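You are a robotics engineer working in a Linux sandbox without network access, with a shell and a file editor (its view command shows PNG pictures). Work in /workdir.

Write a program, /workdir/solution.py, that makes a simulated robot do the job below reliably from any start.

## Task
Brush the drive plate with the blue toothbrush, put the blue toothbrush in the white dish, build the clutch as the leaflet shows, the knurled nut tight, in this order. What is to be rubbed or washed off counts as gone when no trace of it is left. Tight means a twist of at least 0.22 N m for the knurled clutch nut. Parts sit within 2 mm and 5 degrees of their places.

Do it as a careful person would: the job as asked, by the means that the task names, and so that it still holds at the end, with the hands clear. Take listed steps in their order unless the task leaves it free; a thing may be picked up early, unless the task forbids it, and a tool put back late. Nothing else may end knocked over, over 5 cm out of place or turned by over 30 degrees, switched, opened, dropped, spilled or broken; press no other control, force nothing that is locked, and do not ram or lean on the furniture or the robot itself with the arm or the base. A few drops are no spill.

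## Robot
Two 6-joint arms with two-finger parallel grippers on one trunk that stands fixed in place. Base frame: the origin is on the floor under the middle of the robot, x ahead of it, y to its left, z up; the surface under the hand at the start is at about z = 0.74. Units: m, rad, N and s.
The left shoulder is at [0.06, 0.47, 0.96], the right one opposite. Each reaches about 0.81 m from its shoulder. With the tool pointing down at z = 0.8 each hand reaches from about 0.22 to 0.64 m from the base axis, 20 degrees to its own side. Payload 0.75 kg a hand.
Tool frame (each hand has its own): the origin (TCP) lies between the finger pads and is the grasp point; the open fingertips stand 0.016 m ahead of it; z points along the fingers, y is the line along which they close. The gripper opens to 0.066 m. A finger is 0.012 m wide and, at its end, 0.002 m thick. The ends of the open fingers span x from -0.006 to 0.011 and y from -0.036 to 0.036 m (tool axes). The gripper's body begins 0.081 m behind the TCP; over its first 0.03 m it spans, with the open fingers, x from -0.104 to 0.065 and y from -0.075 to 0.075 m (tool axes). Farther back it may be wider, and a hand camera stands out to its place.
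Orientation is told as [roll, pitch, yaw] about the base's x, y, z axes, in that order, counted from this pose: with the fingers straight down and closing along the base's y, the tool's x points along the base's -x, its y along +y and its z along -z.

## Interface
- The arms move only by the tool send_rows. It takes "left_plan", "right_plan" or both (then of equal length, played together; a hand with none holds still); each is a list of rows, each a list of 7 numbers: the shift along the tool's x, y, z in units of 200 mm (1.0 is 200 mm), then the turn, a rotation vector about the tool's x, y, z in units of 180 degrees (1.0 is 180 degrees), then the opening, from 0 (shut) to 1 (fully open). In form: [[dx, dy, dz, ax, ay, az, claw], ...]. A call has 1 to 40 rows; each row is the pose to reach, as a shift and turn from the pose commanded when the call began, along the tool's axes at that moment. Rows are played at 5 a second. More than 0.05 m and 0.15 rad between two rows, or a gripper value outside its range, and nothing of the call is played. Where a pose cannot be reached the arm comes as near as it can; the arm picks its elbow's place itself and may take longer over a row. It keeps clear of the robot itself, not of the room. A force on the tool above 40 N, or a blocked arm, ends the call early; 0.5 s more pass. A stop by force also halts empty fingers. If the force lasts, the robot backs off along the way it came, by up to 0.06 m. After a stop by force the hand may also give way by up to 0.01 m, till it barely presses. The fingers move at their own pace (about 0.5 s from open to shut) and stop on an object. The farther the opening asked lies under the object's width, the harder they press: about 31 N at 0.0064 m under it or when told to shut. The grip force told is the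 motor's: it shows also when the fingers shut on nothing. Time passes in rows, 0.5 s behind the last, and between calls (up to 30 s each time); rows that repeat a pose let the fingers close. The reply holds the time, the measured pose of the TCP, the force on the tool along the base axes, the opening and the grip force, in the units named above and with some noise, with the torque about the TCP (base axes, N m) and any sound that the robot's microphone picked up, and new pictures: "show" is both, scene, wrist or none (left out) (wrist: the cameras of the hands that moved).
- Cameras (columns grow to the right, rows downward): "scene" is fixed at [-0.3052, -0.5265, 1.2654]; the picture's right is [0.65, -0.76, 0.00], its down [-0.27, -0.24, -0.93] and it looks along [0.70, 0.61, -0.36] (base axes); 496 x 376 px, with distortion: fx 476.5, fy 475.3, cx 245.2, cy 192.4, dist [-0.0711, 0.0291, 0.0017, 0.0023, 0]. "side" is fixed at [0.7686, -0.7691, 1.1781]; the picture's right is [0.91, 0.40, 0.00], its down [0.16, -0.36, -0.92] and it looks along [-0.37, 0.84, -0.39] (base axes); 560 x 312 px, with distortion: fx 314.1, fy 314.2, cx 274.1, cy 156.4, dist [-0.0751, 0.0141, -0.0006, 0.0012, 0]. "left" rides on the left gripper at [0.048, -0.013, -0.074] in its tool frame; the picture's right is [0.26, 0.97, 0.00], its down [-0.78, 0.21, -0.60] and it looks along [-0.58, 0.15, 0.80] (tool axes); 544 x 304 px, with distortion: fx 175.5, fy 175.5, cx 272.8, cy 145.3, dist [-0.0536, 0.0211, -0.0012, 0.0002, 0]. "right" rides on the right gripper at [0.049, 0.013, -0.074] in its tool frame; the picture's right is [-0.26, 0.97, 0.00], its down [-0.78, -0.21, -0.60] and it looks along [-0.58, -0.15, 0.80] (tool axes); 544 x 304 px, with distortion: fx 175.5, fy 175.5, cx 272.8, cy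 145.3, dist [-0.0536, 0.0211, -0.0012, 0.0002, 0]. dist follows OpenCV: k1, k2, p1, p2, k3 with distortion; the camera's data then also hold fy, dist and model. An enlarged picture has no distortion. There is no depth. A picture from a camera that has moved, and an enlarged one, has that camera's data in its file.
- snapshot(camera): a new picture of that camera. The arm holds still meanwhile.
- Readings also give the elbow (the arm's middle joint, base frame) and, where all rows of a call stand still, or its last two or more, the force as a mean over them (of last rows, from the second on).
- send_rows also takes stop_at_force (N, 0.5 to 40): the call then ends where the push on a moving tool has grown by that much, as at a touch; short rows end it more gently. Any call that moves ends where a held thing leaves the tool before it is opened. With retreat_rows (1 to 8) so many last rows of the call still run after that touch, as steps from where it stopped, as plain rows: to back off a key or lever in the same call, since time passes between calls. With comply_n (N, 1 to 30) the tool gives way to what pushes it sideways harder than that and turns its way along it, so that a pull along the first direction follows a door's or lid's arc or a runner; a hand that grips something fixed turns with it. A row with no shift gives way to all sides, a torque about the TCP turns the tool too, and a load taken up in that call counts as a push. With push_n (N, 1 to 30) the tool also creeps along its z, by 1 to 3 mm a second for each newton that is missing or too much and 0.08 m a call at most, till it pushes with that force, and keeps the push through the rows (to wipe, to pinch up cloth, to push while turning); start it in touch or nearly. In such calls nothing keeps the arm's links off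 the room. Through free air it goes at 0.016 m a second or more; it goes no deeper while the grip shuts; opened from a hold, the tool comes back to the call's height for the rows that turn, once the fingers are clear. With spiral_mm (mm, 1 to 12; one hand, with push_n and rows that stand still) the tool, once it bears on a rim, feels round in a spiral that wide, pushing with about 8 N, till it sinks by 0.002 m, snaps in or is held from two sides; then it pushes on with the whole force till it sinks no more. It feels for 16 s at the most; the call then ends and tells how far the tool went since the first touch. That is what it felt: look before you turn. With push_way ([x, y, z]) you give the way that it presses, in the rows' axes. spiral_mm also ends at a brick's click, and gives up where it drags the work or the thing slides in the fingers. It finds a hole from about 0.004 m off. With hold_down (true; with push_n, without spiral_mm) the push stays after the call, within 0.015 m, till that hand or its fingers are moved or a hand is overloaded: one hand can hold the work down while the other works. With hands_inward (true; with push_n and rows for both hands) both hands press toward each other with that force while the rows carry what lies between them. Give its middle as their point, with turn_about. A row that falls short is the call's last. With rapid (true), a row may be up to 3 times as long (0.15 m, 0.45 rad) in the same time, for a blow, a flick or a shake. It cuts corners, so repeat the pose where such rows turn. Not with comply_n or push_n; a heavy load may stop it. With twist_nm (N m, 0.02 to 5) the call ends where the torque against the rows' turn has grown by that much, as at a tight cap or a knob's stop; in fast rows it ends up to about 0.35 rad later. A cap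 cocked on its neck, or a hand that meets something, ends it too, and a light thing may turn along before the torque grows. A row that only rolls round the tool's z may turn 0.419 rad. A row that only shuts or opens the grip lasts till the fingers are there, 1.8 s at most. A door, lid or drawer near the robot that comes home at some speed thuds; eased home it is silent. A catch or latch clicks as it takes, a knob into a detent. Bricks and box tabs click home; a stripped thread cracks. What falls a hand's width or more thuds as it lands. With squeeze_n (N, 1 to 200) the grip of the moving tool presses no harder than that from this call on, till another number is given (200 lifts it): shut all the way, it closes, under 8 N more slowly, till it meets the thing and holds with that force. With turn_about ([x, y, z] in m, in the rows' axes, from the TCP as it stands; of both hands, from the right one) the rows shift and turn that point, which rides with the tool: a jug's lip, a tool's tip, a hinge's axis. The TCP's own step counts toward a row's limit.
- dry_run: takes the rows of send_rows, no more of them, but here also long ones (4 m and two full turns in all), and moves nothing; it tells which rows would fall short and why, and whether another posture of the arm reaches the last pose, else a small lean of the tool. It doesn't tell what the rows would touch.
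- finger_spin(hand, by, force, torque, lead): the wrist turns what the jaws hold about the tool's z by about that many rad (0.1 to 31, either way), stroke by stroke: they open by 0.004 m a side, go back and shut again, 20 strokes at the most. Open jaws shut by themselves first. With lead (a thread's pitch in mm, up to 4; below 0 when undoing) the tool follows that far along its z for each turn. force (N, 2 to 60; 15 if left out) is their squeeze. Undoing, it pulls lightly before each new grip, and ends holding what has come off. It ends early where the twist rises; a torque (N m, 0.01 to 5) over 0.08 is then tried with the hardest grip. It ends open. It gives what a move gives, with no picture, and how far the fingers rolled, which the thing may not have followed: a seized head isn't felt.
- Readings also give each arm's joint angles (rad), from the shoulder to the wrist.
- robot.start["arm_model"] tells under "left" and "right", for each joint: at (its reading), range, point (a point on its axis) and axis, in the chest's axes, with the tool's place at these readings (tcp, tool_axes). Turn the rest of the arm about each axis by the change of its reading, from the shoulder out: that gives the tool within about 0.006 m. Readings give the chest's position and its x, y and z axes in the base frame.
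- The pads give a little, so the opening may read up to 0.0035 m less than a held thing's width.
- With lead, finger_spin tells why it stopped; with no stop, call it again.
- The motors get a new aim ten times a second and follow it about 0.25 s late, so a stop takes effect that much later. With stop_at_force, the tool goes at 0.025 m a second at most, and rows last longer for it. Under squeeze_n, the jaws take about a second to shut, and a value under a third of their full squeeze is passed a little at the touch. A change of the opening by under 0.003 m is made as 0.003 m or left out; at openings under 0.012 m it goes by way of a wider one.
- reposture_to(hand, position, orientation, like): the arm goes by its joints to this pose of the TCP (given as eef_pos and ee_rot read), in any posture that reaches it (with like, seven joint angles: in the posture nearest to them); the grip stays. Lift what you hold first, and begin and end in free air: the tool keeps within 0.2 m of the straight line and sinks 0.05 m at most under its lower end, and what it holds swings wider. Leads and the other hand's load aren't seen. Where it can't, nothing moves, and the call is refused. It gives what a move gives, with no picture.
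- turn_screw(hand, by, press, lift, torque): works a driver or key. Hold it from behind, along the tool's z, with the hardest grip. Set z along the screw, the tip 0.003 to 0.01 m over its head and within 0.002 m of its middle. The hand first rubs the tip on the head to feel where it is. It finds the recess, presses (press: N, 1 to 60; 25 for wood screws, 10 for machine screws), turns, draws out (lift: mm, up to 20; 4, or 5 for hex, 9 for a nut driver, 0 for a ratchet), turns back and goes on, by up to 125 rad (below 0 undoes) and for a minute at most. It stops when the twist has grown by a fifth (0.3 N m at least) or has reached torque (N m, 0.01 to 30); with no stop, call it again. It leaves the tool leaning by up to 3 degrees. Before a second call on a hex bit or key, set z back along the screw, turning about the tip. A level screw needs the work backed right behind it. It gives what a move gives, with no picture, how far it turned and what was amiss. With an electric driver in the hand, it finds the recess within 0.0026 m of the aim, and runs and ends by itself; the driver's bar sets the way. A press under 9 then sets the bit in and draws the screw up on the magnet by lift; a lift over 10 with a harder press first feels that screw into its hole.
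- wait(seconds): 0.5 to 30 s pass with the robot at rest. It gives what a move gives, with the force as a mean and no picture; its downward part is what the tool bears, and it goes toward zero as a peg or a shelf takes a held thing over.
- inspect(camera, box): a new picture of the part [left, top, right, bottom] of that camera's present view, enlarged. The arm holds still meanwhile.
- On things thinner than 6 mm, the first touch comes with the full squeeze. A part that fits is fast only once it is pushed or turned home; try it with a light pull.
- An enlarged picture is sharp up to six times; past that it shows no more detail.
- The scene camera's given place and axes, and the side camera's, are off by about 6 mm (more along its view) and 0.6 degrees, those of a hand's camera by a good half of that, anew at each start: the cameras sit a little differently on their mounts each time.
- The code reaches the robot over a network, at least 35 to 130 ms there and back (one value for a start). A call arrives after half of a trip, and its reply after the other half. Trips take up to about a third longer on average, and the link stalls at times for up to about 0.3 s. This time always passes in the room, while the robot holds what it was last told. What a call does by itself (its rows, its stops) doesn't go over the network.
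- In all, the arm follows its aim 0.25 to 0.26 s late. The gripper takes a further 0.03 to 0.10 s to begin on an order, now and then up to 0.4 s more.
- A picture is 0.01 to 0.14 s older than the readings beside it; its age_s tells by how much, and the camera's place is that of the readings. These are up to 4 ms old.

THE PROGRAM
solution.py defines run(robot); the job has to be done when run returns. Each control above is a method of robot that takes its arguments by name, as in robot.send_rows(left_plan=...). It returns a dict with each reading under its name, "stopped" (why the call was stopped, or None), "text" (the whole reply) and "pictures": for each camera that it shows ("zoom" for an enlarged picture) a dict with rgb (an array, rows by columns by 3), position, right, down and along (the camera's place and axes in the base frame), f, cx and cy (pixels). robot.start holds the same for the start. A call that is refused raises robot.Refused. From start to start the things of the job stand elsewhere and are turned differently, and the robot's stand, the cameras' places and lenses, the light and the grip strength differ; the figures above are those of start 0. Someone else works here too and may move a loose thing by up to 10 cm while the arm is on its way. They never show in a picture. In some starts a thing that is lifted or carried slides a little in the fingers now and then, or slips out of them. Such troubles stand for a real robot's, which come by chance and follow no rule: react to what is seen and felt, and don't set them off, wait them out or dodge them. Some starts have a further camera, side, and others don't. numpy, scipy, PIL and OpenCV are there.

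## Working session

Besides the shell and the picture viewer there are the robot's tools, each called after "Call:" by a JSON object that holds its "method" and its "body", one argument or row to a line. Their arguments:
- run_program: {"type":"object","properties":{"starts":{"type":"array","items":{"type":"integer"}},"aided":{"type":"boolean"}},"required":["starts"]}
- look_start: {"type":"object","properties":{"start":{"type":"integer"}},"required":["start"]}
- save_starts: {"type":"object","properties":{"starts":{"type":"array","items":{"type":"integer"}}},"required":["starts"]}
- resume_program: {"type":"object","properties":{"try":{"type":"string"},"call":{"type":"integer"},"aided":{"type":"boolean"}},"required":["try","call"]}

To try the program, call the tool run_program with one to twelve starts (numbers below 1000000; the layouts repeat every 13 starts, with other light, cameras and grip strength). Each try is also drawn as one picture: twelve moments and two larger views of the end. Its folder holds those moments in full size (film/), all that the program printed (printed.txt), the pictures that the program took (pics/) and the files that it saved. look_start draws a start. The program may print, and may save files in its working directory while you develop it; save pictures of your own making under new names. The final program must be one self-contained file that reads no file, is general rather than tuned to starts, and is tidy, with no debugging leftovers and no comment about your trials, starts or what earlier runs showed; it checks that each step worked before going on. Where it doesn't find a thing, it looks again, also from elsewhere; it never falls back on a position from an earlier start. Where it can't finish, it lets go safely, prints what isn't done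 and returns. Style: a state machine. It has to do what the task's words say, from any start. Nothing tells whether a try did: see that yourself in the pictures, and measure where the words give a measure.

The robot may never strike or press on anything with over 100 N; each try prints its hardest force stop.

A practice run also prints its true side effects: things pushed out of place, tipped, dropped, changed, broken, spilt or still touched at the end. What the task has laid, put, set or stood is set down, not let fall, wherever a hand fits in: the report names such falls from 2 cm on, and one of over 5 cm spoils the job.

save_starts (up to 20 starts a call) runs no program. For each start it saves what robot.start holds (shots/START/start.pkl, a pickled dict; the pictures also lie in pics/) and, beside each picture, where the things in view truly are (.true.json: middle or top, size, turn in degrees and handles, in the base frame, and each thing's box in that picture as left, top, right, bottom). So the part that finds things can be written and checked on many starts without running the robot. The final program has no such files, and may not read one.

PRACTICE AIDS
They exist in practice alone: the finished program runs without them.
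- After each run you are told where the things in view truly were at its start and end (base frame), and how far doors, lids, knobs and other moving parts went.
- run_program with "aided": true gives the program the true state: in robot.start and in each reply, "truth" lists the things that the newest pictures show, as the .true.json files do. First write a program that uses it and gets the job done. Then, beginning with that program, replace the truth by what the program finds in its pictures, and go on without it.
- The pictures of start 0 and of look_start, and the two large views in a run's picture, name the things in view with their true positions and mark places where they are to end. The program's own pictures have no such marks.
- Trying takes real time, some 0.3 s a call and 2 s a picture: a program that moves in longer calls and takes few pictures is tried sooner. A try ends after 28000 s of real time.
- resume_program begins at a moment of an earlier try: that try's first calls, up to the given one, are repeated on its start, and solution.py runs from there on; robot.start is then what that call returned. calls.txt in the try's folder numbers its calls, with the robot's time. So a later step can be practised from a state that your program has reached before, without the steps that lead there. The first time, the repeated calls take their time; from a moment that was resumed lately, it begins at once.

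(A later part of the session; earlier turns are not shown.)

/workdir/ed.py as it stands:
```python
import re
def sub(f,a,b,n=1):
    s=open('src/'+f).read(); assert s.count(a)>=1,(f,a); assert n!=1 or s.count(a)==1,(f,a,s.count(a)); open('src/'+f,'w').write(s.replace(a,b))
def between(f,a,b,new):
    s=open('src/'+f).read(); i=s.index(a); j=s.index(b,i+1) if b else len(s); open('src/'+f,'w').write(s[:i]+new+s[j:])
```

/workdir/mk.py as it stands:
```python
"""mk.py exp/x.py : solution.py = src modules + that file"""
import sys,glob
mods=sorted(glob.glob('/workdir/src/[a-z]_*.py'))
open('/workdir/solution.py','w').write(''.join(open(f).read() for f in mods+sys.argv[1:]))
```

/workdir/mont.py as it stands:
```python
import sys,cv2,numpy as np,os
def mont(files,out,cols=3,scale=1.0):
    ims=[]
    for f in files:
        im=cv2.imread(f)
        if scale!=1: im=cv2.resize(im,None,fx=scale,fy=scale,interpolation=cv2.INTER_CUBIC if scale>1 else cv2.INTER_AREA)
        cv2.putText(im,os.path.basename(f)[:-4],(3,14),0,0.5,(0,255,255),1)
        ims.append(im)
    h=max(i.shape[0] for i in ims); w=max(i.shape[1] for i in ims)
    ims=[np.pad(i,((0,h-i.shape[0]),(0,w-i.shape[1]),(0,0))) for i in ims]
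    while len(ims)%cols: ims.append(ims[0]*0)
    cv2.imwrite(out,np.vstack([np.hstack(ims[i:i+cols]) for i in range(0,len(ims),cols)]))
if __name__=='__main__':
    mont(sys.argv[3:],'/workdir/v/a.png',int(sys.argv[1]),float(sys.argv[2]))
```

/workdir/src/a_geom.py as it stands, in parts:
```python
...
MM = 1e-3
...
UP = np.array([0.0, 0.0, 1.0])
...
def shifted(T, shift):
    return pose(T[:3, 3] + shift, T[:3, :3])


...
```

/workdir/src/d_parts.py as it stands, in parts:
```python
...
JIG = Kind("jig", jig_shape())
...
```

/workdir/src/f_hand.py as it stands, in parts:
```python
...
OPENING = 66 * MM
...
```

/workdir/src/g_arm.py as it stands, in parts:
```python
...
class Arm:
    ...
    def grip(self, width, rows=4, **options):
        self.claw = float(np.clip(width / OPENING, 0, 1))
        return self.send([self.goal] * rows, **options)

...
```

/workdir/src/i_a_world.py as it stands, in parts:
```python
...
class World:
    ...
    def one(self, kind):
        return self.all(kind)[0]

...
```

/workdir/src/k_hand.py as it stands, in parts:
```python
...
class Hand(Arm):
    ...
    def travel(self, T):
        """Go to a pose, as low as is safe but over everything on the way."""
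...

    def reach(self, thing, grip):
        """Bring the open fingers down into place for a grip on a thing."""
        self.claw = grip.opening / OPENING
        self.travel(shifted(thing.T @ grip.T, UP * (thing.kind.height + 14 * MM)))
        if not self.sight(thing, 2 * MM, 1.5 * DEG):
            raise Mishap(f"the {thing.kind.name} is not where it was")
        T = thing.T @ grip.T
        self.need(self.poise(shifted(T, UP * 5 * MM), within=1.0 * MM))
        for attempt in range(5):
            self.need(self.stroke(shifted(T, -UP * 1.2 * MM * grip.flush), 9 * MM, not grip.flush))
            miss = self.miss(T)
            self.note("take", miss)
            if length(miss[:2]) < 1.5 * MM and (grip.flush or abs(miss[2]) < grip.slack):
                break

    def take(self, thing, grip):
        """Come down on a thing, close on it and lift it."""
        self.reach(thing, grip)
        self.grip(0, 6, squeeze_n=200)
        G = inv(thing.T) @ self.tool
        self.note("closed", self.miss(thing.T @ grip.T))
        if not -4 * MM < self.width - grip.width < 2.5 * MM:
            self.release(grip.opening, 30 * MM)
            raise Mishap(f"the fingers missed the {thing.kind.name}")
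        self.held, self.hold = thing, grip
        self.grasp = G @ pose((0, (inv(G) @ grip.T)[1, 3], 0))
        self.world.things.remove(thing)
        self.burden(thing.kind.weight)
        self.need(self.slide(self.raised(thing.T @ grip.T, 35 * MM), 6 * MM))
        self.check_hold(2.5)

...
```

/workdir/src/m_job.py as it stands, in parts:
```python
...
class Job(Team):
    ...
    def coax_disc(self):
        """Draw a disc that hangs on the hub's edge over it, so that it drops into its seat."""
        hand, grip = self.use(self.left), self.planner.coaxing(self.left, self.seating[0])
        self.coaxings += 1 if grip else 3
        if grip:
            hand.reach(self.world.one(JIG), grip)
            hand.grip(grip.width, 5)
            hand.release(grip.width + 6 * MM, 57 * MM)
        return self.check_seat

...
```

Call:
{"method": "run_program", "body": {
  "starts": [75,65,72,76],
  "aided": true
}}

```text
start 75: the program ran to its end; ended at 430 s after 173 calls; force stops 0; side effects: none; picture: runs/035_start75/film.png
truly, at the start (base frame, m): blue toothbrush middle [0.356, -0.187, 0.755], turned -2.0 degrees; drive plate middle [0.337, -0.042, 0.757], turned -30.0 degrees; brush dish top [0.404, -0.291, 0.744], turned -87.0 degrees; friction disc middle [0.549, 0.278, 0.756], turned -75.0 degrees; steel disc middle [0.571, -0.05, 0.755], turned -111.0 degrees; friction disc middle [0.456, 0.501, 0.756], turned -68.0 degrees; clutch spring middle [0.573, 0.46, 0.751], turned 26.0 degrees; clutch spring middle [0.359, 0.258, 0.751], turned 106.0 degrees; clutch spring middle [0.284, 0.461, 0.751], turned 134.0 degrees; clutch spring middle [0.406, 0.237, 0.751], turned 169.0 degrees; clutch spring middle [0.268, 0.529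, 0.751], turned -136.0 degrees; clutch spring middle [0.435, 0.216, 0.751], turned 108.0 degrees; spring cover middle [0.307, 0.122, 0.746], turned -62.0 degrees; knurled clutch nut middle [0.317, 0.316, 0.747], turned -3.0 degrees; brush rest middle [0.334, -0.187, 0.748], turned -2.0 degrees; wooden rest middle [0.549, 0.278, 0.747], turned -75.0 degrees
truly, at the end (base frame, m): blue toothbrush middle [0.356, -0.187, 0.755], turned -2.0 degrees; drive plate middle [0.337, -0.042, 0.757], turned -30.0 degrees; brush dish top [0.404, -0.291, 0.744], turned -87.0 degrees; friction disc middle [0.47, 0.12, 0.788], turned -136.0 degrees; steel disc middle [0.47, 0.12, 0.791], turned -29.0 degrees; friction disc middle [0.47, 0.12, 0.793], turned -135.0 degrees; clutch spring middle [0.573, 0.46, 0.751], turned 26.0 degrees; clutch spring middle [0.359, 0.258, 0.751], turned 106.0 degrees; clutch spring middle [0.284, 0.461, 0.751], turned 134.0 degrees; clutch spring middle [0.406, 0.237, 0.751], turned 169.0 degrees; clutch spring middle [0.268, 0.529, 0.751], turned -136.0 degrees; clutch spring middle [0.622, 0.508, 0.751], turned 22.0 degrees; clutch spring middle [0.435, 0.216, 0.751], turned 108.0 degrees; spring cover middle [0.307, 0.122, 0.746], turned -62.0 degrees; knurled clutch nut middle [0.317, 0.316, 0.747], turned -3.0 degrees; wooden rest middle [0.456, 0.501, 0.747], turned -68.0 degrees

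start 65: the program ran to its end; ended at 454 s after 185 calls; force stops 0; side effects: none; picture: runs/035_start65/film.png
truly, at the start (base frame, m): blue toothbrush middle [0.425, -0.091, 0.755], turned -1.0 degrees; drive plate middle [0.376, 0.011, 0.757], turned 92.0 degrees; brush dish top [0.516, -0.233, 0.744], turned -61.0 degrees; friction disc middle [0.624, 0.383, 0.756], turned -93.0 degrees; steel disc middle [0.602, 0.033, 0.755], turned -97.0 degrees; friction disc middle [0.499, 0.594, 0.756], turned -87.0 degrees; clutch spring middle [0.304, 0.544, 0.751], turned 44.0 degrees; clutch spring middle [0.341, 0.492, 0.751], turned 169.0 degrees; clutch spring middle [0.517, 0.097, 0.751], turned 39.0 degrees; clutch spring middle [0.529, 0.368, 0.751], turned -132.0 degrees; clutch spring middle [0.641, 0.243, 0.751], turned 62.0 degrees; clutch spring middle [0.585, 0.112, 0.751], turned -40.0 degrees; spring cover middle [0.434, 0.395, 0.746], turned 138.0 degrees; knurled clutch nut middle [0.382, 0.213, 0.747], turned 6.0 degrees; brush rest middle [0.404, -0.091, 0.748], turned 0.0 degrees; white dish middle [0.516, -0.233, 0.75], turned -61.0 degrees
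truly, at the end (base frame, m): blue toothbrush middle [0.425, -0.091, 0.755], turned -1.0 degrees; drive plate middle [0.376, 0.011, 0.757], turned 92.0 degrees; brush dish top [0.516, -0.233, 0.744], turned -61.0 degrees; friction disc middle [0.52, 0.22, 0.788], turned -134.0 degrees; steel disc middle [0.52, 0.221, 0.791], turned -29.0 degrees; friction disc middle [0.52, 0.22, 0.793], turned -135.0 degrees; clutch spring middle [0.304, 0.544, 0.751], turned 44.0 degrees; clutch spring middle [0.341, 0.492, 0.751], turned 169.0 degrees; clutch spring middle [0.517, 0.097, 0.751], turned 39.0 degrees; clutch spring middle [0.529, 0.368, 0.751], turned -132.0 degrees; clutch spring middle [0.641, 0.243, 0.751], turned 62.0 degrees; clutch spring middle [0.585, 0.112, 0.751], turned -40.0 degrees; spring cover middle [0.434, 0.395, 0.746], turned 138.0 degrees; knurled clutch nut middle [0.382, 0.213, 0.747], turned 6.0 degrees; wooden rest middle [0.499, 0.594, 0.747], turned -87.0 degrees; wooden rest middle [0.624, 0.383, 0.747], turned -93.0 degrees

start 72: the program ran to its end; ended at 649 s after 258 calls; force stops 0; side effects: none; picture: runs/035_start72/film.png
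truly, at the start (base frame, m): blue toothbrush middle [0.438, -0.199, 0.755], turned -2.0 degrees; drive plate middle [0.358, -0.05, 0.757], turned 122.0 degrees; brush dish top [0.439, -0.312, 0.744], turned -78.0 degrees; friction disc middle [0.583, 0.262, 0.756], turned -92.0 degrees; steel disc middle [0.556, -0.103, 0.755], turned -84.0 degrees; friction disc middle [0.551, 0.5, 0.756], turned -71.0 degrees; clutch spring middle [0.662, 0.23, 0.751], turned -114.0 degrees; clutch spring middle [0.533, 0.373, 0.751], turned 74.0 degrees; clutch spring middle [0.373, 0.439, 0.751], turned -143.0 degrees; clutch spring middle [0.435, 0.417, 0.751], turned 108.0 degrees; clutch spring middle [0.684, 0.355, 0.751], turned -84.0 degrees; clutch spring middle [0.352, 0.5, 0.751], turned 101.0 degrees; clutch spring middle [0.403, 0.455, 0.751], turned 3.0 degrees; spring cover middle [0.432, 0.319, 0.746], turned -56.0 degrees; knurled clutch nut middle [0.636, 0.151, 0.747], turned -5.0 degrees; brush rest middle [0.416, -0.198, 0.748], turned -2.0 degrees
truly, at the end (base frame, m): blue toothbrush middle [0.438, -0.199, 0.755], turned -2.0 degrees; drive plate middle [0.358, -0.05, 0.757], turned 122.0 degrees; brush dish top [0.439, -0.312, 0.744], turned -78.0 degrees; friction disc middle [0.52, 0.12, 0.788], turned -135.0 degrees; steel disc middle [0.52, 0.121, 0.791], turned -150.0 degrees; friction disc middle [0.52, 0.12, 0.793], turned -135.0 degrees; clutch spring middle [0.662, 0.23, 0.751], turned -114.0 degrees; clutch spring middle [0.533, 0.373, 0.751], turned 74.0 degrees; clutch spring middle [0.373, 0.439, 0.751], turned -143.0 degrees; clutch spring middle [0.435, 0.417, 0.751], turned 108.0 degrees; clutch spring middle [0.352, 0.5, 0.751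], turned 101.0 degrees; clutch spring middle [0.403, 0.455, 0.751], turned 3.0 degrees; spring cover middle [0.432, 0.319, 0.746], turned -56.0 degrees; knurled clutch nut middle [0.636, 0.151, 0.747], turned -5.0 degrees; wooden rest middle [0.551, 0.5, 0.747], turned -71.0 degrees; white dish middle [0.439, -0.312, 0.75], turned -78.0 degrees

start 76: the program ran to its end; ended at 531 s after 196 calls; force stops 0; side effects: none; picture: runs/035_start76/film.png
truly, at the start (base frame, m): blue toothbrush middle [0.413, -0.114, 0.755], turned -2.0 degrees; drive plate middle [0.414, 0.015, 0.757], turned -103.0 degrees; brush dish top [0.495, -0.284, 0.744], turned -112.0 degrees; friction disc middle [0.584, 0.332, 0.756], turned -93.0 degrees; steel disc middle [0.579, -0.046, 0.755], turned -88.0 degrees; friction disc middle [0.594, 0.521, 0.756], turned -115.0 degrees; clutch spring middle [0.463, 0.261, 0.751], turned -78.0 degrees; clutch spring middle [0.323, 0.357, 0.751], turned -104.0 degrees; clutch spring middle [0.484, 0.41, 0.751], turned 77.0 degrees; clutch spring middle [0.564, 0.42, 0.751], turned 68.0 degrees; clutch spring middle [0.492, 0.331, 0.751], turned 48.0 degrees; clutch spring middle [0.487, 0.53, 0.751], turned -61.0 degrees; clutch spring middle [0.476, 0.295, 0.751], turned -77.0 degrees; spring cover middle [0.36, 0.244, 0.746], turned 77.0 degrees; knurled clutch nut middle [0.396, 0.133, 0.747], turned 154.0 degrees; brush rest middle [0.391, -0.113, 0.748], turned -1.0 degrees
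truly, at the end (base frame, m): blue toothbrush middle [0.413, -0.114, 0.755], turned -2.0 degrees; drive plate middle [0.414, 0.015, 0.757], turned -103.0 degrees; brush dish top [0.495, -0.284, 0.744], turned -112.0 degrees; friction disc middle [0.521, 0.17, 0.788], turned -134.0 degrees; steel disc middle [0.52, 0.17, 0.791], turned -149.0 degrees; friction disc middle [0.52, 0.171, 0.793], turned -135.0 degrees; clutch spring middle [0.463, 0.261, 0.751], turned -78.0 degrees; clutch spring middle [0.323, 0.357, 0.751], turned -104.0 degrees; clutch spring middle [0.484, 0.41, 0.751], turned 77.0 degrees; clutch spring middle [0.564, 0.42, 0.751], turned 68.0 degrees; clutch spring middle [0.492, 0.331, 0.751], turned 48.0 degrees; clutch spring middle [0.487, 0.53, 0.751], turned -61.0 degrees; clutch spring middle [0.476, 0.295, 0.751], turned -77.0 degrees; spring cover middle [0.36, 0.244, 0.746], turned 77.0 degrees; knurled clutch nut middle [0.396, 0.133, 0.747], turned 154.0 degrees; wooden rest middle [0.594, 0.521, 0.747], turned -115.0 degrees
```

```bash
cd /workdir; for d in runs/035_*; do echo "#### $(basename $d)"; grep -E 'HANG|coax|Trouble|== (take_part|check_seat|coax|fit_part|finish|shift)|grip left' $d/out.txt | cut -c1-110; done
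```

```text
#### 035_start65
== take_part t=216 cpu 20 friction disc
  cost 0.3  grip left t10 h  10 s0.543 w24 
== fit_part t=241 cpu 21 friction disc
  HANG [ 2.8  -0.66  0.  ]
== check_seat t=277 cpu 22 
== take_part t=277 cpu 22 steel disc
  cost 3.7  grip left t40 h  29 s0.568 w23 
== fit_part t=303 cpu 24 steel disc
  HANG [-1.75 -1.05  0.  ]
== check_seat t=342 cpu 25 
== take_part t=342 cpu 25 friction disc
  cost 0.4  grip left t10 h -18 s0.436 w24 
== fit_part t=372 cpu 26 friction disc
  HANG [1.12 2.7  0.  ]
== check_seat t=412 cpu 27 
Trouble: the friction disc does not sit in its place.
== take_part t=419 cpu 28 friction disc
  cost 7.0== coax_disc t=423 cpu 29 
  coax ('t 0 h  24 s0.547', 'open 42')
== check_seat t=442 cpu 29 
== finish t=442 cpu 30 
#### 035_start72
== take_part t=210 cpu 19 friction disc
  cost 0.3  grip left t10 h  24 s0.543 w24 
== fit_part t=243 cpu 21 friction disc
  HANG [-2.25 -4.07  0.  ]
== check_seat t=278 cpu 22 
== take_part t=278 cpu 22 steel disc
== shift t=302 cpu 23 
== take_part t=356 cpu 35 steel disc
  cost 3.1  grip left t37 h  82 s0.557 w23 
== fit_part t=398 cpu 37 steel disc
  HANG [-1.55 -4.28  0.  ]
== check_seat t=438 cpu 38 
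Trouble: the steel disc does not sit in its place.
== take_part t=448 cpu 39 steel disc
  cost 11.1== coax_disc t=452 cpu 40 
  coax ('t50 h  47 s0.443', 'open 56')
Trouble: the jig is not where it was.
== check_seat t=462 cpu 40 
Trouble: the steel disc does not sit in its place.
== take_part t=473 cpu 41 steel disc
  cost 11.1== coax_disc t=477 cpu 42 
  coax ('t45 h  44 s0.443', 'open 56')
Trouble: the jig is not where it was.
== check_seat t=486 cpu 42 
Trouble: the steel disc does not sit in its place.
== take_part t=497 cpu 42 steel disc
  cost 11.0== coax_disc t=501 cpu 43 
  coax ('t50 h  46 s0.441', 'open 56')
Trouble: the jig is not where it was.
== check_seat t=510 cpu 44 
Trouble: the steel disc does not sit in its place.
== take_part t=521 cpu 44 steel disc
  cost 11.0== shift t=525 cpu 45 
  grip left t 0 h  12 s0.584 w20 flush
== fit_part t=541 cpu 46 steel disc
== check_seat t=570 cpu 47 
== take_part t=570 cpu 47 friction disc
  cost 0.3  grip left t10 h  20 s0.469 w24 
== fit_part t=598 cpu 48 friction disc
  HANG [2.29 3.72 0.  ]
== check_seat t=638 cpu 49 
== finish t=638 cpu 50 
#### 035_start75
== take_part t=211 cpu 19 friction disc
  cost 0.3  grip left t10 h  32 s0.475 w24 
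== fit_part t=241 cpu 20 friction disc
  HANG [-1.04  3.11  0.  ]
== check_seat t=264 cpu 21 
== take_part t=264 cpu 21 steel disc
  cost 6.0== shift t=270 cpu 22 
  grip left t50 h  22 s0.575 w23 
== fit_part t=285 cpu 23 steel disc
  HANG [1.42 3.65 0.  ]
== check_seat t=317 cpu 24 
Trouble: the steel disc does not sit in its place.
== take_part t=330 cpu 24 steel disc
  cost 9.7== coax_disc t=336 cpu 26 
  coax ('t45 h  39 s0.464', 'open 55')
== check_seat t=361 cpu 26 
== take_part t=361 cpu 26 friction disc
  cost 0.6  grip left t 0 h  23 s0.416 w24 
== fit_part t=384 cpu 27 friction disc
  HANG [-1.99 -2.42  0.  ]
== check_seat t=418 cpu 28 
== finish t=418 cpu 28 
#### 035_start76
== take_part t=221 cpu 20 friction disc
  cost 0.3  grip left t10 h  17 s0.513 w24 
== fit_part t=247 cpu 21 friction disc
  HANG [-2.81  0.6   0.  ]
== check_seat t=283 cpu 22 
== take_part t=283 cpu 22 steel disc
  cost 25.7== shift t=289 cpu 23 
== take_part t=372 cpu 30 steel disc
  cost 3.0  grip left t37 h -37 s0.554 w23 
== fit_part t=423 cpu 39 steel disc
  HANG [-3.01 -1.3   0.  ]
== check_seat t=454 cpu 41 
== take_part t=454 cpu 41 friction disc
  cost 0.3  grip left t10 h -34 s0.523 w24 
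== fit_part t=486 cpu 42 friction disc
  HANG [-2.31 -0.21  0.  ]
== check_seat t=520 cpu 43 
== finish t=520 cpu 43 
```

```bash
cd /workdir && sed -n '/HANG \[-1.55/,/grip left t 0 h  12/p' runs/035_start72/out.txt | cut -c1-150 | head -40
```

```text
  HANG [-1.55 -4.28  0.  ]
== check_seat t=438 cpu 38 
  54 sight steel disc 0.91 168 [ 0.6 -3.9  4.4  0.2 -0.1  0.3]  T(518,116,56) d[-5  4  0] y-90/-30 t0
  55 sight steel disc 0.91 235 [ 0.7 -4.6  4.2 -0.3 -0.1  0.4]  T(518,116,56) d[-5  3  0] y-90/-30 t0
  56 sight steel disc 0.90 238 [ 0.8 -4.3  4.5 -0.  -0.1  0.4]  T(518,116,56) d[-5  3  0] y-90/-30 t0
Trouble: the steel disc does not sit in its place.
== recover t=446 cpu 39 
== take_part t=448 cpu 39 steel disc
  57 sight steel disc 0.99 255 [ 0.2 -0.2 -0.  -0.3  0.  -0.1]  T(518,116,56) d[-5  3  0] y-90/-30 t0
  cost 11.1== coax_disc t=452 cpu 40 
  coax ('t50 h  47 s0.443', 'open 56')
  58 sight jig 0.00 0 [ 0.   0.  -0.   0.   0.  -5.5]  
Trouble: the jig is not where it was.
== recover t=462 cpu 40 
== check_seat t=462 cpu 40 
  59 sight steel disc 0.00 0 [-0.   0.  -0.  -0.   0.  -9.7]  T(518,116,56) d[-4  8 -5] y-90/-40 t0
  60 sight steel disc 0.92 239 [ 0.6 -4.6  4.3 -0.3 -0.1  0.4]  T(518,116,56) d[-5  3  0] y-90/-30 t0
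  61 sight steel disc 0.88 231 [ 0.8 -4.2  4.5  0.  -0.   0.4]  T(518,116,56) d[-5  4  0] y-90/-30 t0
Trouble: the steel disc does not sit in its place.
== recover t=471 cpu 41 
== take_part t=473 cpu 41 steel disc
  62 sight steel disc 0.99 254 [ 0.  -0.2  0.  -0.3 -0.1 -0.1]  T(518,116,56) d[-5  3  0] y-90/-30 t0
  cost 11.1== coax_disc t=477 cpu 42 
  coax ('t45 h  44 s0.443', 'open 56')
  63 sight jig 0.00 0 [ 0.   0.  -0.   0.   0.  -5.4]  
Trouble: the jig is not where it was.
== recover t=486 cpu 42 
== check_seat t=486 cpu 42 
  64 sight steel disc 0.00 0 [ 0.   0.  -0.   0.  -0.  -9.7]  T(518,116,56) d[-4  8 -5] y-90/-40 t0
  65 sight steel disc 0.92 241 [ 0.6 -4.6  4.3 -0.3 -0.1  0.3]  T(518,116,56) d[-5  3  0] y-90/-30 t0
  66 sight steel disc 0.87 230 [ 0.9 -4.4  4.3 -0.  -0.1  0.4]  T(518,116,56) d[-5  3  0] y-90/-30 t0
Trouble: the steel disc does not sit in its place.
== recover t=495 cpu 42 
== take_part t=497 cpu 42 steel disc
  67 sight steel disc 0.99 255 [ 0.1 -0.1  0.3 -0.3 -0.1 -0.1]  T(518,116,56) d[-5  3  0] y-90/-30 t0
  cost 11.0== coax_disc t=501 cpu 43 
  coax ('t50 h  46 s0.441', 'open 56')
  68 sight jig 0.00 0 [ 0.   0.  -0.  -0.  -0.  -5.5]  
Trouble: the jig is not where it was.
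== recover t=510 cpu 44 
```

```bash
cd /workdir && python3 mont.py 2 1 runs/035_start72/d058_*.jpg runs/035_start72/d057_*.jpg
```

```text
(no output)
```

View /workdir/v/a.png

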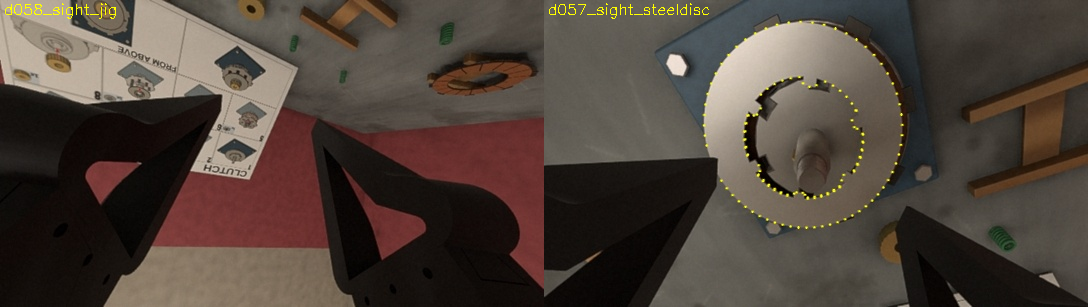

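```bash
cd /workdir && cat > e1.py <<'E'
from ed import *
sub('k_hand.py','''    def reach(self, thing, grip):
        """Bring the open fingers down into place for a grip on a thing."""
        self.claw = grip.opening / OPENING
        self.travel(shifted(thing.T @ grip.T, UP * (thing.kind.height + 14 * MM)))''','''    def reach(self, thing, grip, rise):
        """Bring the open fingers down from a height into place for a grip on a thing."""
        self.claw = grip.opening / OPENING
        self.travel(shifted(thing.T @ grip.T, UP * rise))''')
sub('k_hand.py','''        self.reach(thing, grip)
''','''        self.reach(thing, grip, thing.kind.height + 14 * MM)
''')
sub('m_job.py','hand.reach(self.world.one(JIG), grip)','hand.reach(self.world.one(JIG), grip, 22 * MM)')
E
python3 e1.py && python3 mk.py exp/dev3.py && cat src/g_arm.py
```

```text
# ----------------------------------------------------------------------------- the arms

class Arm:
    """One arm: its readings, the errors found in them, and its moves.

    Poses are true ones. `errors` holds the joints' offsets (6), the base's shift and
    tilt (5) and the camera's place on its mount (6).
    """

    ERROR_SPREAD = np.r_[np.array([1.2, 1, 1, 4, 1.5, 4]) * DEG, np.array([3, 3, 4]) * MM,
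                         np.full(2, 0.3 * DEG), np.array([4, 4, 7]) * MM, np.full(3, 0.4 * DEG)]
    PLAY = np.array([0.07, 0.85, 0.3, 0.1, 0.15, 0.1]) * DEG      # lag of each joint by friction
    SAG = np.array([0, -0.7, 0.1, 0, -0.2, 0]) * DEG              # and by the arm's weight
    RUN_UP = np.array([0.35, 0.3, 0.4, 0.5, 0.5, 0.5]) * DEG
    GIVE = 0.32 * DEG           # of the shoulder, for each newton in the hand
    STRETCH = 0.594             # the farthest that the wrist goes from the shoulder
    REACH = 0.745               # and the farthest that a slanting hand takes things from
    TOUCH = 4.0                 # friction alone reads as less upward force than this

    def __init__(self, robot, name):
        self.robot, self.name = robot, name
        start = robot.start
        self.chain = Chain(start["arm_model"][name], np.array(start["chest position"]).round(2))
        self.lens = start["pictures"][name]
        self.read(start)
        self.told_mount = inv(self.told) @ View(self.lens).told
        self.errors = np.zeros(len(self.ERROR_SPREAD))
        self.claw = min(1.0, self.width / OPENING + 0.01)
        self.lag = np.c_[self.SAG, self.PLAY]           # per joint: steady part, part by direction
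        self.lag_doubt = np.array([np.diag([0.5 * DEG, 0.25 * p]) ** 2 for p in self.PLAY])
        self.side = np.zeros(6)                         # which way each joint last went
        self.aim, self.goal = self.told, self.q

    def read(self, reply):
        axes = Rotation.from_euler("xyz", reply[self.name + "_ee_rot"]).as_matrix() @ FINGERS_DOWN
        self.told = pose(reply[self.name + "_eef_pos"], axes)
        self.q = self.chain.inverse(self.told)
        self.width = reply[self.name + "_width"]
        self.force = np.array(reply[self.name + "_wrist_force"])
        self.torque = np.array(reply[self.name + "_torque"])
        self.reply = reply

    def says(self, words):
        return words in self.reply["text"]

    # -- the calibrated model

    @property
    def base(self):
        foot = self.chain.shoulder
        return pose(foot) @ nudge(np.r_[self.errors[6:11], 0]) @ pose(-foot)

    @property
    def mount(self):
        return self.told_mount @ nudge(self.errors[11:])

    def tool_at(self, q):
        return self.base @ self.chain.forward(q + self.errors[:6])[0]

    @property
    def tool(self):
        return self.tool_at(self.q)

    def joints_for(self, T):
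        return self.chain.inverse(inv(self.base) @ T) - self.errors[:6]

    def camera_at(self, q):
        """The camera's pose, and its twist about the origin per joint angle and per error."""
        T, points, axes = self.chain.forward(q + self.errors[:6])
        camera = self.base @ T @ self.mount
        by_joint = np.c_[np.cross(points, axes), axes].T
        by_base = carry(pose(self.chain.shoulder))[:, :5]
        return camera, by_joint, np.c_[by_joint, by_base, carry(camera)]

    def strain(self, T):
        """How awkward a pose is for the arm; infinite if it is out of reach."""
        told = inv(self.base) @ T
        stretch = self.chain.stretch(told)
        if not 0.17 < stretch < self.STRETCH:
            return np.inf
        q = self.chain.inverse(told) - self.errors[:6]
        low, high = self.chain.limits.T
        if np.any((q < low + 0.05) | (q > high - 0.05)) or q[4] < 0.3 or abs(q[3]) > 1.7:
            return np.inf
        return (max(0, (stretch - 0.56) / 0.034) ** 2 + max(0, (0.8 - q[4]) / 0.4) ** 2
                + 0.5 * q[3] ** 2 + 0.1 * q[5] ** 2)

    # -- moves

    def send(self, route, learn=None, **options):
        """Play joint angles as rows, each led by the lag that its joints will have."""
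        aims, last, pace = [], self.aim, 3 if options.get("rapid") else 1
        for q in route:
            self.side = np.clip(self.side + (q - self.goal) / (0.06 * DEG), -1, 1)
            self.goal = q
            aim = self.chain.forward(q + self.lag[:, 0] + self.lag[:, 1] * self.side)[0]
            step = step_of(inv(last) @ aim)
            count = 1 + int(max(length(step[:3]) / 0.048, length(step[3:]) / 0.145) / pace)
            aims += [last @ nudge(step * (k + 1) / count) for k in range(count)]
            last = aim
        rows = []
        for aim in aims:
            step = step_of(inv(self.aim) @ aim)
            rows.append([*(step[:3] / 0.2).tolist(), *(step[3:] / np.pi).tolist(), self.claw])
            if len(rows) == 40 or length(step[3:]) > 2.5 or aim is aims[-1]:
                self.read(self.robot.send_rows(**{self.name + "_plan": rows}, **options))
                self.aim, rows = aim, []
                if self.reply["stopped"] or self.says("commanded pose is now") or self.says("out of reach"):
                    self.resume()
                    return False
        if learn is not None and self.force[2] < self.TOUCH:
            self.learn(learn)
        return True

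    def resume(self):
        """Take up from the readings after the robot has moved the arm by itself."""
        self.side, self.goal, self.aim = np.zeros(6), self.q, self.told
        self.lag_doubt[:, 0, 0] += (0.3 * self.PLAY) ** 2

    def learn(self, travel):
        """Correct the joints' lags by how far they came to rest from their goal."""
        for j, miss in enumerate(self.goal - self.q):
            doubt, h = self.lag_doubt[j], np.array([1.0, self.side[j]])
            doubt[0, 0] += (0.1 * DEG) ** 2 * (0.5 + 10 * travel)
            gain = doubt @ h / (h @ doubt @ h + (0.13 * DEG) ** 2)
            self.lag[j] += gain * np.clip(miss, -2 * DEG, 2 * DEG)
            doubt -= np.outer(gain, h @ doubt)
        play = np.clip(self.lag[:, 1], self.PLAY - 0.1 * DEG, 1.5 * self.PLAY)
        self.lag = np.c_[self.lag[:, 0] + (self.lag[:, 1] - play) * self.side, play]

    def burden(self, weight):
        """Allow for the shoulder's sag under a weight that is taken up or, below 0, put off."""
        self.lag[1, 0] -= weight * self.GIVE
        self.lag_doubt[1, 0, 0] += (0.5 * weight * self.GIVE) ** 2

    def line(self, T, step, start=None):
        """Joint angles along a straight line of the tool."""
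        start = self.tool_at(self.goal) if start is None else start
        shift, turn = T[:3, 3] - start[:3, 3], rotvec(T @ inv(start))
        count = int(np.ceil(max(length(shift) / step, length(turn) / 0.13, 1)))
        return [self.joints_for(pose(start[:3, 3] + shift * t, rot(turn * t) @ start[:3, :3]))
                for t in np.arange(1, count + 1) / count]

    def sweep(self, q):
        """Joint angles along a straight line of the joints."""
        change = q - self.goal
        count = int(np.ceil(max(np.abs(change) @ [0.65, 0.65, 0.4, 0.2, 0.2, 0] / 0.035,
                                length(change) / 0.12, 1)))
        return list(self.goal + np.outer(np.arange(1, count + 1) / count, change))

    def slide(self, T, step, **options):
        route = self.line(T, step)
        return self.send(route + route[-1:], **options)

    def stroke(self, T, height, free=False):
        """Come down on a pose from above. The joints stick, so each takes a run-up and arrives
        from a known side. A stroke that touches nothing teaches how far they lag."""
        heights = np.r_[np.linspace(height, 2.5 * MM, 1 + int(height / (4 * MM))), 1 * MM, 0, 0]
        down = [self.joints_for(shifted(T, UP * z)) for z in heights]
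        start = down[0] - np.where(down[-1] >= down[0], 1, -1) * self.RUN_UP
        route = self.line(shifted(T, UP * height), 8 * MM)[:-1] + [start, start] + down
        return self.send(route, learn=0.1 if free else None)

    def miss(self, T, point=TIP):
        """By what a point of the hand is off from where it would be at this pose."""
        return move(self.tool, point) - move(T, point)

    def poise(self, T, point=TIP, within=0.7 * MM):
        """Repeat strokes in free air until they end close to the pose."""
        for _ in range(4):
            if not self.stroke(T, 9 * MM, free=True):
                return False
            if length(self.miss(T, point)) < within:
                break
        return True

    def ease(self):
        """Take the strain off the shoulder, which would else creep on or keep pressing."""
        self.side[1] *= 0.4
        self.goal = np.r_[self.goal[0], self.q[1], self.goal[2:]]

    def raised(self, T, lift):
        """The pose that much higher, drawn in as far as the arm's reach demands."""
        inward = unit(np.r_[(self.chain.shoulder - T[:3, 3])[:2], 0])
        for pull in np.arange(0, 0.2, 0.003):
            high = shifted(T, UP * lift + inward * pull)
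            if self.chain.stretch(inv(self.base) @ high) < self.STRETCH + 3 * MM:
                break
        return high

    def grip(self, width, rows=4, **options):
        self.claw = float(np.clip(width / OPENING, 0, 1))
        return self.send([self.goal] * rows, **options)

    def bearing(self, point):
        """The direction from the shoulder to a point."""
        return np.arctan2(*(point - self.chain.shoulder)[1::-1])

    # -- pictures

    def look(self, points=None, margin=0.1, zoom=6.0):
        """A picture from the hand's camera, enlarged round points given in the camera's frame."""
        size = np.array(self.lens["rgb"].shape[1::-1], float)
        low, span = np.zeros(2), size
        if points is not None:
            xy = points[:, :2] / np.maximum(points[:, 2:], 0.02)
            square = np.minimum(np.sum(xy ** 2, 1, keepdims=True), 3)
            xy *= 1 + self.lens["dist"][0] * square + self.lens["dist"][1] * square ** 2
            pixels = np.clip(xy * self.lens["f"] + [self.lens["cx"], self.lens["cy"]], 0, size)
            span = size * np.clip(np.max(np.ptp(pixels, axis=0) / size) * (1 + margin), 1 / zoom, 1)
            low = np.clip((pixels.min(0) + pixels.max(0) - span) / 2, 0, size - span)
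        box = [int(v) for v in np.round(np.r_[low, low + span])]
        view = View(self.robot.inspect(camera=self.name, box=box)["pictures"]["zoom"])
        view.q = self.chain.inverse(view.told @ inv(self.told_mount))
        return view
```

Call:
{"method": "run_program", "body": {
  "starts": [88,78,85,89],
  "aided": true
}}

```text
start 88: the program ran to its end; ended at 1538 s after 643 calls; force stops 0; side effects: none; picture: runs/036_start88/film.png
truly, at the start (base frame, m): blue toothbrush middle [0.356, -0.187, 0.755], turned -2.0 degrees; drive plate middle [0.337, -0.042, 0.757], turned -30.0 degrees; brush dish top [0.404, -0.291, 0.744], turned -87.0 degrees; friction disc middle [0.549, 0.278, 0.756], turned -75.0 degrees; steel disc middle [0.571, -0.05, 0.755], turned -111.0 degrees; friction disc middle [0.456, 0.501, 0.756], turned -68.0 degrees; clutch spring middle [0.573, 0.46, 0.751], turned 26.0 degrees; clutch spring middle [0.359, 0.258, 0.751], turned 106.0 degrees; clutch spring middle [0.284, 0.461, 0.751], turned 134.0 degrees; clutch spring middle [0.406, 0.237, 0.751], turned 169.0 degrees; clutch spring middle [0.268, 0.529, 0.751], turned -136.0 degrees; clutch spring middle [0.622, 0.508, 0.751], turned 22.0 degrees; clutch spring middle [0.435, 0.216, 0.751], turned 108.0 degrees; spring cover middle [0.307, 0.122, 0.746], turned -62.0 degrees; knurled clutch nut middle [0.317, 0.316, 0.747], turned -3.0 degrees; brush rest middle [0.334, -0.187, 0.748], turned -2.0 degrees
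truly, at the end (base frame, m): blue toothbrush middle [0.41, -0.291, 0.748], turned 11.0 degrees; drive plate middle [0.47, 0.12, 0.809], turned -90.0 degrees; brush dish top [0.404, -0.291, 0.744], turned -87.0 degrees; friction disc middle [0.47, 0.12, 0.788], turned -135.0 degrees; steel disc middle [0.471, 0.12, 0.791], turned -30.0 degrees; friction disc middle [0.47, 0.12, 0.793], turned -135.0 degrees; clutch spring middle [0.433, 0.131, 0.806], turned -29.0 degrees; clutch spring middle [0.507, 0.126, 0.806], turned -165.0 degrees; clutch spring middle [0.499, 0.094, 0.806], turned -136.0 degrees; clutch spring middle [0.488, 0.153, 0.806], turned 153.0 degrees; clutch spring middle [0.467, 0.082, 0.806], turned -30.0 degrees; clutch spring middle [0.439, 0.098, 0.806], turned -31.0 degrees; clutch spring middle [0.455, 0.155, 0.806], turned 93.0 degrees; spring cover middle [0.47, 0.12, 0.823], turned -32.0 degrees; knurled clutch nut middle [0.47, 0.12, 0.837], turned -9.0 degrees; wooden rest middle [0.456, 0.501, 0.747], turned -68.0 degrees

start 78: the program ran to its end; ended at 1799 s after 733 calls; force stops 0; side effects: none; picture: runs/036_start78/film.png
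truly, at the start (base frame, m): blue toothbrush middle [0.425, -0.091, 0.755], turned -1.0 degrees; drive plate middle [0.376, 0.01, 0.757], turned 92.0 degrees; brush dish top [0.516, -0.233, 0.744], turned -61.0 degrees; friction disc middle [0.624, 0.383, 0.756], turned -93.0 degrees; steel disc middle [0.602, 0.032, 0.755], turned -97.0 degrees; friction disc middle [0.5, 0.594, 0.756], turned -87.0 degrees; clutch spring middle [0.588, 0.644, 0.751], turned 51.0 degrees; clutch spring middle [0.304, 0.544, 0.751], turned 44.0 degrees; clutch spring middle [0.342, 0.492, 0.751], turned 169.0 degrees; clutch spring middle [0.517, 0.097, 0.751], turned 39.0 degrees; clutch spring middle [0.529, 0.368, 0.751], turned -132.0 degrees; clutch spring middle [0.641, 0.242, 0.751], turned 62.0 degrees; clutch spring middle [0.585, 0.112, 0.751], turned -40.0 degrees; spring cover middle [0.434, 0.395, 0.746], turned 138.0 degrees; knurled clutch nut middle [0.382, 0.213, 0.747], turned 6.0 degrees; brush rest middle [0.404, -0.091, 0.748], turned 0.0 degrees
truly, at the end (base frame, m): blue toothbrush middle [0.521, -0.229, 0.748], turned 38.0 degrees; drive plate middle [0.52, 0.22, 0.809], turned -90.0 degrees; brush dish top [0.516, -0.233, 0.744], turned -61.0 degrees; friction disc middle [0.52, 0.22, 0.788], turned -136.0 degrees; steel disc middle [0.52, 0.219, 0.79], turned -31.0 degrees; friction disc middle [0.52, 0.221, 0.793], turned -134.0 degrees; clutch spring middle [0.489, 0.199, 0.806], turned -42.0 degrees; clutch spring middle [0.54, 0.253, 0.806], turned 135.0 degrees; clutch spring middle [0.517, 0.182, 0.806], turned 66.0 degrees; clutch spring middle [0.484, 0.232, 0.806], turned -149.0 degrees; clutch spring middle [0.558, 0.225, 0.806], turned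 59.0 degrees; clutch spring middle [0.549, 0.194, 0.806], turned -58.0 degrees; spring cover middle [0.521, 0.221, 0.823], turned 125.0 degrees; knurled clutch nut middle [0.52, 0.22, 0.837], turned -35.0 degrees; wooden rest middle [0.5, 0.594, 0.747], turned -88.0 degrees; wooden rest middle [0.624, 0.383, 0.747], turned -93.0 degrees

start 85: the program ran to its end; ended at 1848 s after 731 calls; force stops 0; side effects: none; picture: runs/036_start85/film.png
truly, at the start (base frame, m): blue toothbrush middle [0.438, -0.199, 0.755], turned -2.0 degrees; drive plate middle [0.358, -0.05, 0.757], turned 122.0 degrees; brush dish top [0.439, -0.312, 0.744], turned -78.0 degrees; friction disc middle [0.583, 0.262, 0.756], turned -92.0 degrees; steel disc middle [0.556, -0.103, 0.755], turned -84.0 degrees; friction disc middle [0.551, 0.499, 0.756], turned -71.0 degrees; clutch spring middle [0.663, 0.23, 0.751], turned -114.0 degrees; clutch spring middle [0.533, 0.372, 0.751], turned 74.0 degrees; clutch spring middle [0.373, 0.439, 0.751], turned -143.0 degrees; clutch spring middle [0.435, 0.417, 0.751], turned 108.0 degrees; clutch spring middle [0.684, 0.355, 0.751], turned -84.0 degrees; clutch spring middle [0.352, 0.5, 0.751], turned 101.0 degrees; clutch spring middle [0.403, 0.455, 0.751], turned 3.0 degrees; spring cover middle [0.432, 0.319, 0.746], turned -56.0 degrees; knurled clutch nut middle [0.637, 0.151, 0.747], turned -5.0 degrees; brush rest middle [0.416, -0.198, 0.748], turned -2.0 degrees
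truly, at the end (base frame, m): blue toothbrush middle [0.441, -0.313, 0.748], turned 12.0 degrees; drive plate middle [0.52, 0.12, 0.809], turned -90.0 degrees; brush dish top [0.439, -0.312, 0.744], turned -78.0 degrees; friction disc middle [0.52, 0.12, 0.788], turned -135.0 degrees; steel disc middle [0.52, 0.119, 0.791], turned -30.0 degrees; friction disc middle [0.52, 0.12, 0.793], turned -135.0 degrees; clutch spring middle [0.518, 0.081, 0.806], turned -115.0 degrees; clutch spring middle [0.483, 0.131, 0.806], turned 44.0 degrees; clutch spring middle [0.489, 0.097, 0.806], turned 79.0 degrees; clutch spring middle [0.506, 0.155, 0.806], turned 77.0 degrees; clutch spring middle [0.548, 0.094, 0.806], turned -129.0 degrees; clutch spring middle [0.558, 0.125, 0.806], turned -34.0 degrees; clutch spring middle [0.54, 0.152, 0.806], turned -132.0 degrees; spring cover middle [0.52, 0.119, 0.823], turned -143.0 degrees; knurled clutch nut middle [0.52, 0.12, 0.837], turned 97.0 degrees; white dish middle [0.439, -0.312, 0.75], turned -78.0 degrees

start 89: the program ran to its end; ended at 325 s after 121 calls; force stops 0; side effects: none; picture: runs/036_start89/film.png
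truly, at the start (base frame, m): blue toothbrush middle [0.413, -0.114, 0.755], turned -2.0 degrees; drive plate middle [0.414, 0.015, 0.757], turned -103.0 degrees; brush dish top [0.495, -0.284, 0.744], turned -112.0 degrees; friction disc middle [0.584, 0.332, 0.756], turned -93.0 degrees; steel disc middle [0.579, -0.046, 0.755], turned -88.0 degrees; friction disc middle [0.594, 0.521, 0.756], turned -115.0 degrees; clutch spring middle [0.463, 0.261, 0.751], turned -78.0 degrees; clutch spring middle [0.323, 0.357, 0.751], turned -104.0 degrees; clutch spring middle [0.484, 0.41, 0.751], turned 77.0 degrees; clutch spring middle [0.564, 0.42, 0.751], turned 68.0 degrees; clutch spring middle [0.492, 0.331, 0.751], turned 48.0 degrees; clutch spring middle [0.487, 0.53, 0.751], turned -61.0 degrees; clutch spring middle [0.476, 0.295, 0.751], turned -77.0 degrees; spring cover middle [0.36, 0.244, 0.746], turned 77.0 degrees; knurled clutch nut middle [0.396, 0.133, 0.747], turned 154.0 degrees; brush rest middle [0.391, -0.113, 0.748], turned -1.0 degrees
truly, at the end (base frame, m): blue toothbrush middle [0.413, -0.167, 0.747], turned -6.0 degrees; drive plate middle [0.414, 0.015, 0.757], turned -103.0 degrees; brush dish top [0.495, -0.284, 0.744], turned -112.0 degrees; friction disc middle [0.584, 0.332, 0.756], turned -93.0 degrees; steel disc middle [0.579, -0.046, 0.755], turned -88.0 degrees; friction disc middle [0.594, 0.521, 0.756], turned -115.0 degrees; clutch spring middle [0.463, 0.261, 0.751], turned -78.0 degrees; clutch spring middle [0.323, 0.357, 0.751], turned -104.0 degrees; clutch spring middle [0.484, 0.41, 0.751], turned 77.0 degrees; clutch spring middle [0.564, 0.42, 0.751], turned 68.0 degrees; clutch spring middle [0.492, 0.331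, 0.751], turned 48.0 degrees; clutch spring middle [0.487, 0.53, 0.751], turned -61.0 degrees; clutch spring middle [0.476, 0.295, 0.751], turned -77.0 degrees; spring cover middle [0.36, 0.244, 0.746], turned 77.0 degrees; knurled clutch nut middle [0.396, 0.133, 0.747], turned 154.0 degrees; brush rest middle [0.391, -0.113, 0.748], turned -1.0 degrees
```

```bash
cd /workdir; for d in runs/036_*; do echo "$(basename $d): $(grep -E 'Trouble|The job is done|Not done' $d/out.txt | uniq -c | tr '\n' ';')"; done; sed -n '/== take_brush/,$p' runs/036_start89/out.txt | cut -c1-160 | head -70
```

```text
036_start78:       1 Trouble: the drive plate is not where it was.;      1 Trouble: the spring cover slipped out of the hand.;      1 The job is done.;
036_start85:       1 The job is done.;
036_start88:       1 The job is done.;
036_start89:       1 Trouble: the toothbrush is not where it was.;      2 Trouble: the fingers missed the toothbrush.;      5 Trouble: the toothbrush is out of reach.;
== take_brush t=215 cpu 19 
  33 sight toothbrush 0.99 143 [-2.8 -0.5  0.5  0.  -0.   0.6]  T(413,-114,15) d[-3  3 -1] y-2/-1 t177
  grip right t18 h -42 s0.505 w12 
  34 sight toothbrush 0.47 36 [ 33.6 -47.1   0.   -0.1   0.   -8.8]  T(413,-171,7) d[29 12  7] y-8/-10 t3
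Trouble: the toothbrush is not where it was.
== recover t=251 cpu 21 
== take_brush t=252 cpu 21 
  35 sight toothbrush 0.21 29 [ -2.6 -10.9  -0.1  -0.    0.   -1.2]  T(413,-171,7) d[-6 49  7] y-8/-3 t3
== search t=255 cpu 21 
  37 sight toothbrush 0.78 125 [ 12.2  -7.4  -4.3 -11.1  -0.2  -1.5]  T(413,-171,7) d[-11   1   2] y-8/-7 t3
  grip right t21 h -43 s0.487 w12 
  38 sight toothbrush 0.86 54 [ 2.7  4.3 -0.5 -0.5 -0.1 -0.5]  T(413,-171,7) d[-8  4  1] y-8/-8 t3
  take [ 0.2 -0.6 -0.9] [-3.9 -3.8  1.8] w32.0
  closed [ 0.9  0.6 -0.9] [-2.6 -2.5  1.6] w15.9
Trouble: the fingers missed the toothbrush.
== recover t=279 cpu 24 
== take_brush t=280 cpu 24 
  39 sight toothbrush 0.90 129 [-0.3 -1.2 -0.5  0.4  0.7  2.3]  T(413,-168,7) d[-8  0  1] y-6/-6 t3
  grip right t36 h -42 s0.456 w12 
  40 sight toothbrush 0.82 45 [-0.9  3.9 -0.3 -0.5  0.1 -0.8]  T(413,-168,7) d[-9  4  0] y-6/-7 t3
  take [0.6 0.9 1.2] [-5.3 -4.   5.4] w31.5
  closed [0.6 1.7 0.5] [-2.6 -3.6  2.7] w14.6
Trouble: the fingers missed the toothbrush.
== recover t=302 cpu 25 
== take_brush t=303 cpu 25 
  41 sight toothbrush 0.95 138 [ 1.3 -1.2 -1.1  2.4 -0.   1. ]  T(413,-167,7) d[-8  1 -1] y-6/-6 t2
Trouble: the toothbrush is out of reach.
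== recover t=308 cpu 27 
== take_brush t=310 cpu 27 
  42 sight toothbrush 0.95 140 [ 0.8  0.9 -0.6  1.3  0.  -0. ]  T(413,-167,7) d[-7  1 -2] y-6/-6 t2
Trouble: the toothbrush is out of reach.
== recover t=312 cpu 28 
== take_brush t=315 cpu 28 
  43 sight toothbrush 0.95 138 [ 0.6  0.7 -1.9  0.1  1.8  0.6]  T(413,-167,7) d[-6  2 -4] y-6/-5 t2
Trouble: the toothbrush is out of reach.
== recover t=316 cpu 29 
== take_brush t=319 cpu 29 
  44 sight toothbrush 0.95 138 [ 0.5  0.5 -0.7  1.6 -0.3 -0.1]  T(413,-167,7) d[-6  2 -4] y-6/-5 t2
Trouble: the toothbrush is out of reach.
== recover t=321 cpu 30 
== take_brush t=324 cpu 30 
  45 sight toothbrush 0.96 139 [ 0.4  0.6 -0.8  0.7  0.  -0. ]  T(413,-167,7) d[-5  2 -5] y-6/-5 t2
Trouble: the toothbrush is out of reach.
Traceback (most recent call last):
  File "solution.py", line 2093, in run
    state = state and state()
                      ~~~~~^^
  File "solution.py", line 2625, in g
    print('\n=='[name not in('rub','inspect_plate'):],name,'t=%.0f'%max(h.reply['time'] for h in s.hands),'cpu %.0f'%time.process_time(),s.step[0].name if name 
                                                                                                                                                                
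  File "solution.py", line 2198, in take_brush
    raise Mishap("the toothbrush is out of reach")
<run_path>.Mishap: the toothbrush is out of reach

During handling of the above exception, another exception occurred:

Traceback (most recent call last):
  File "solution.py", line 2646, in run
    try: j.run()
         ~~~~~^^
  File "solution.py", line 2096, in run
    self.note(trouble)
    ~~~~~~~~~^^^^^^^^^
  File "solution.py", line 2615, in note
    if TROUBLES[-6:].count(TROUBLES[-1])>=(3 if 'to be found' in TROUBLES[-1] else 5): raise KeyboardInterrupt
                                                                                       ^^^^^^^^^^^^^^^^^^^^^^^
KeyboardInterrupt
```

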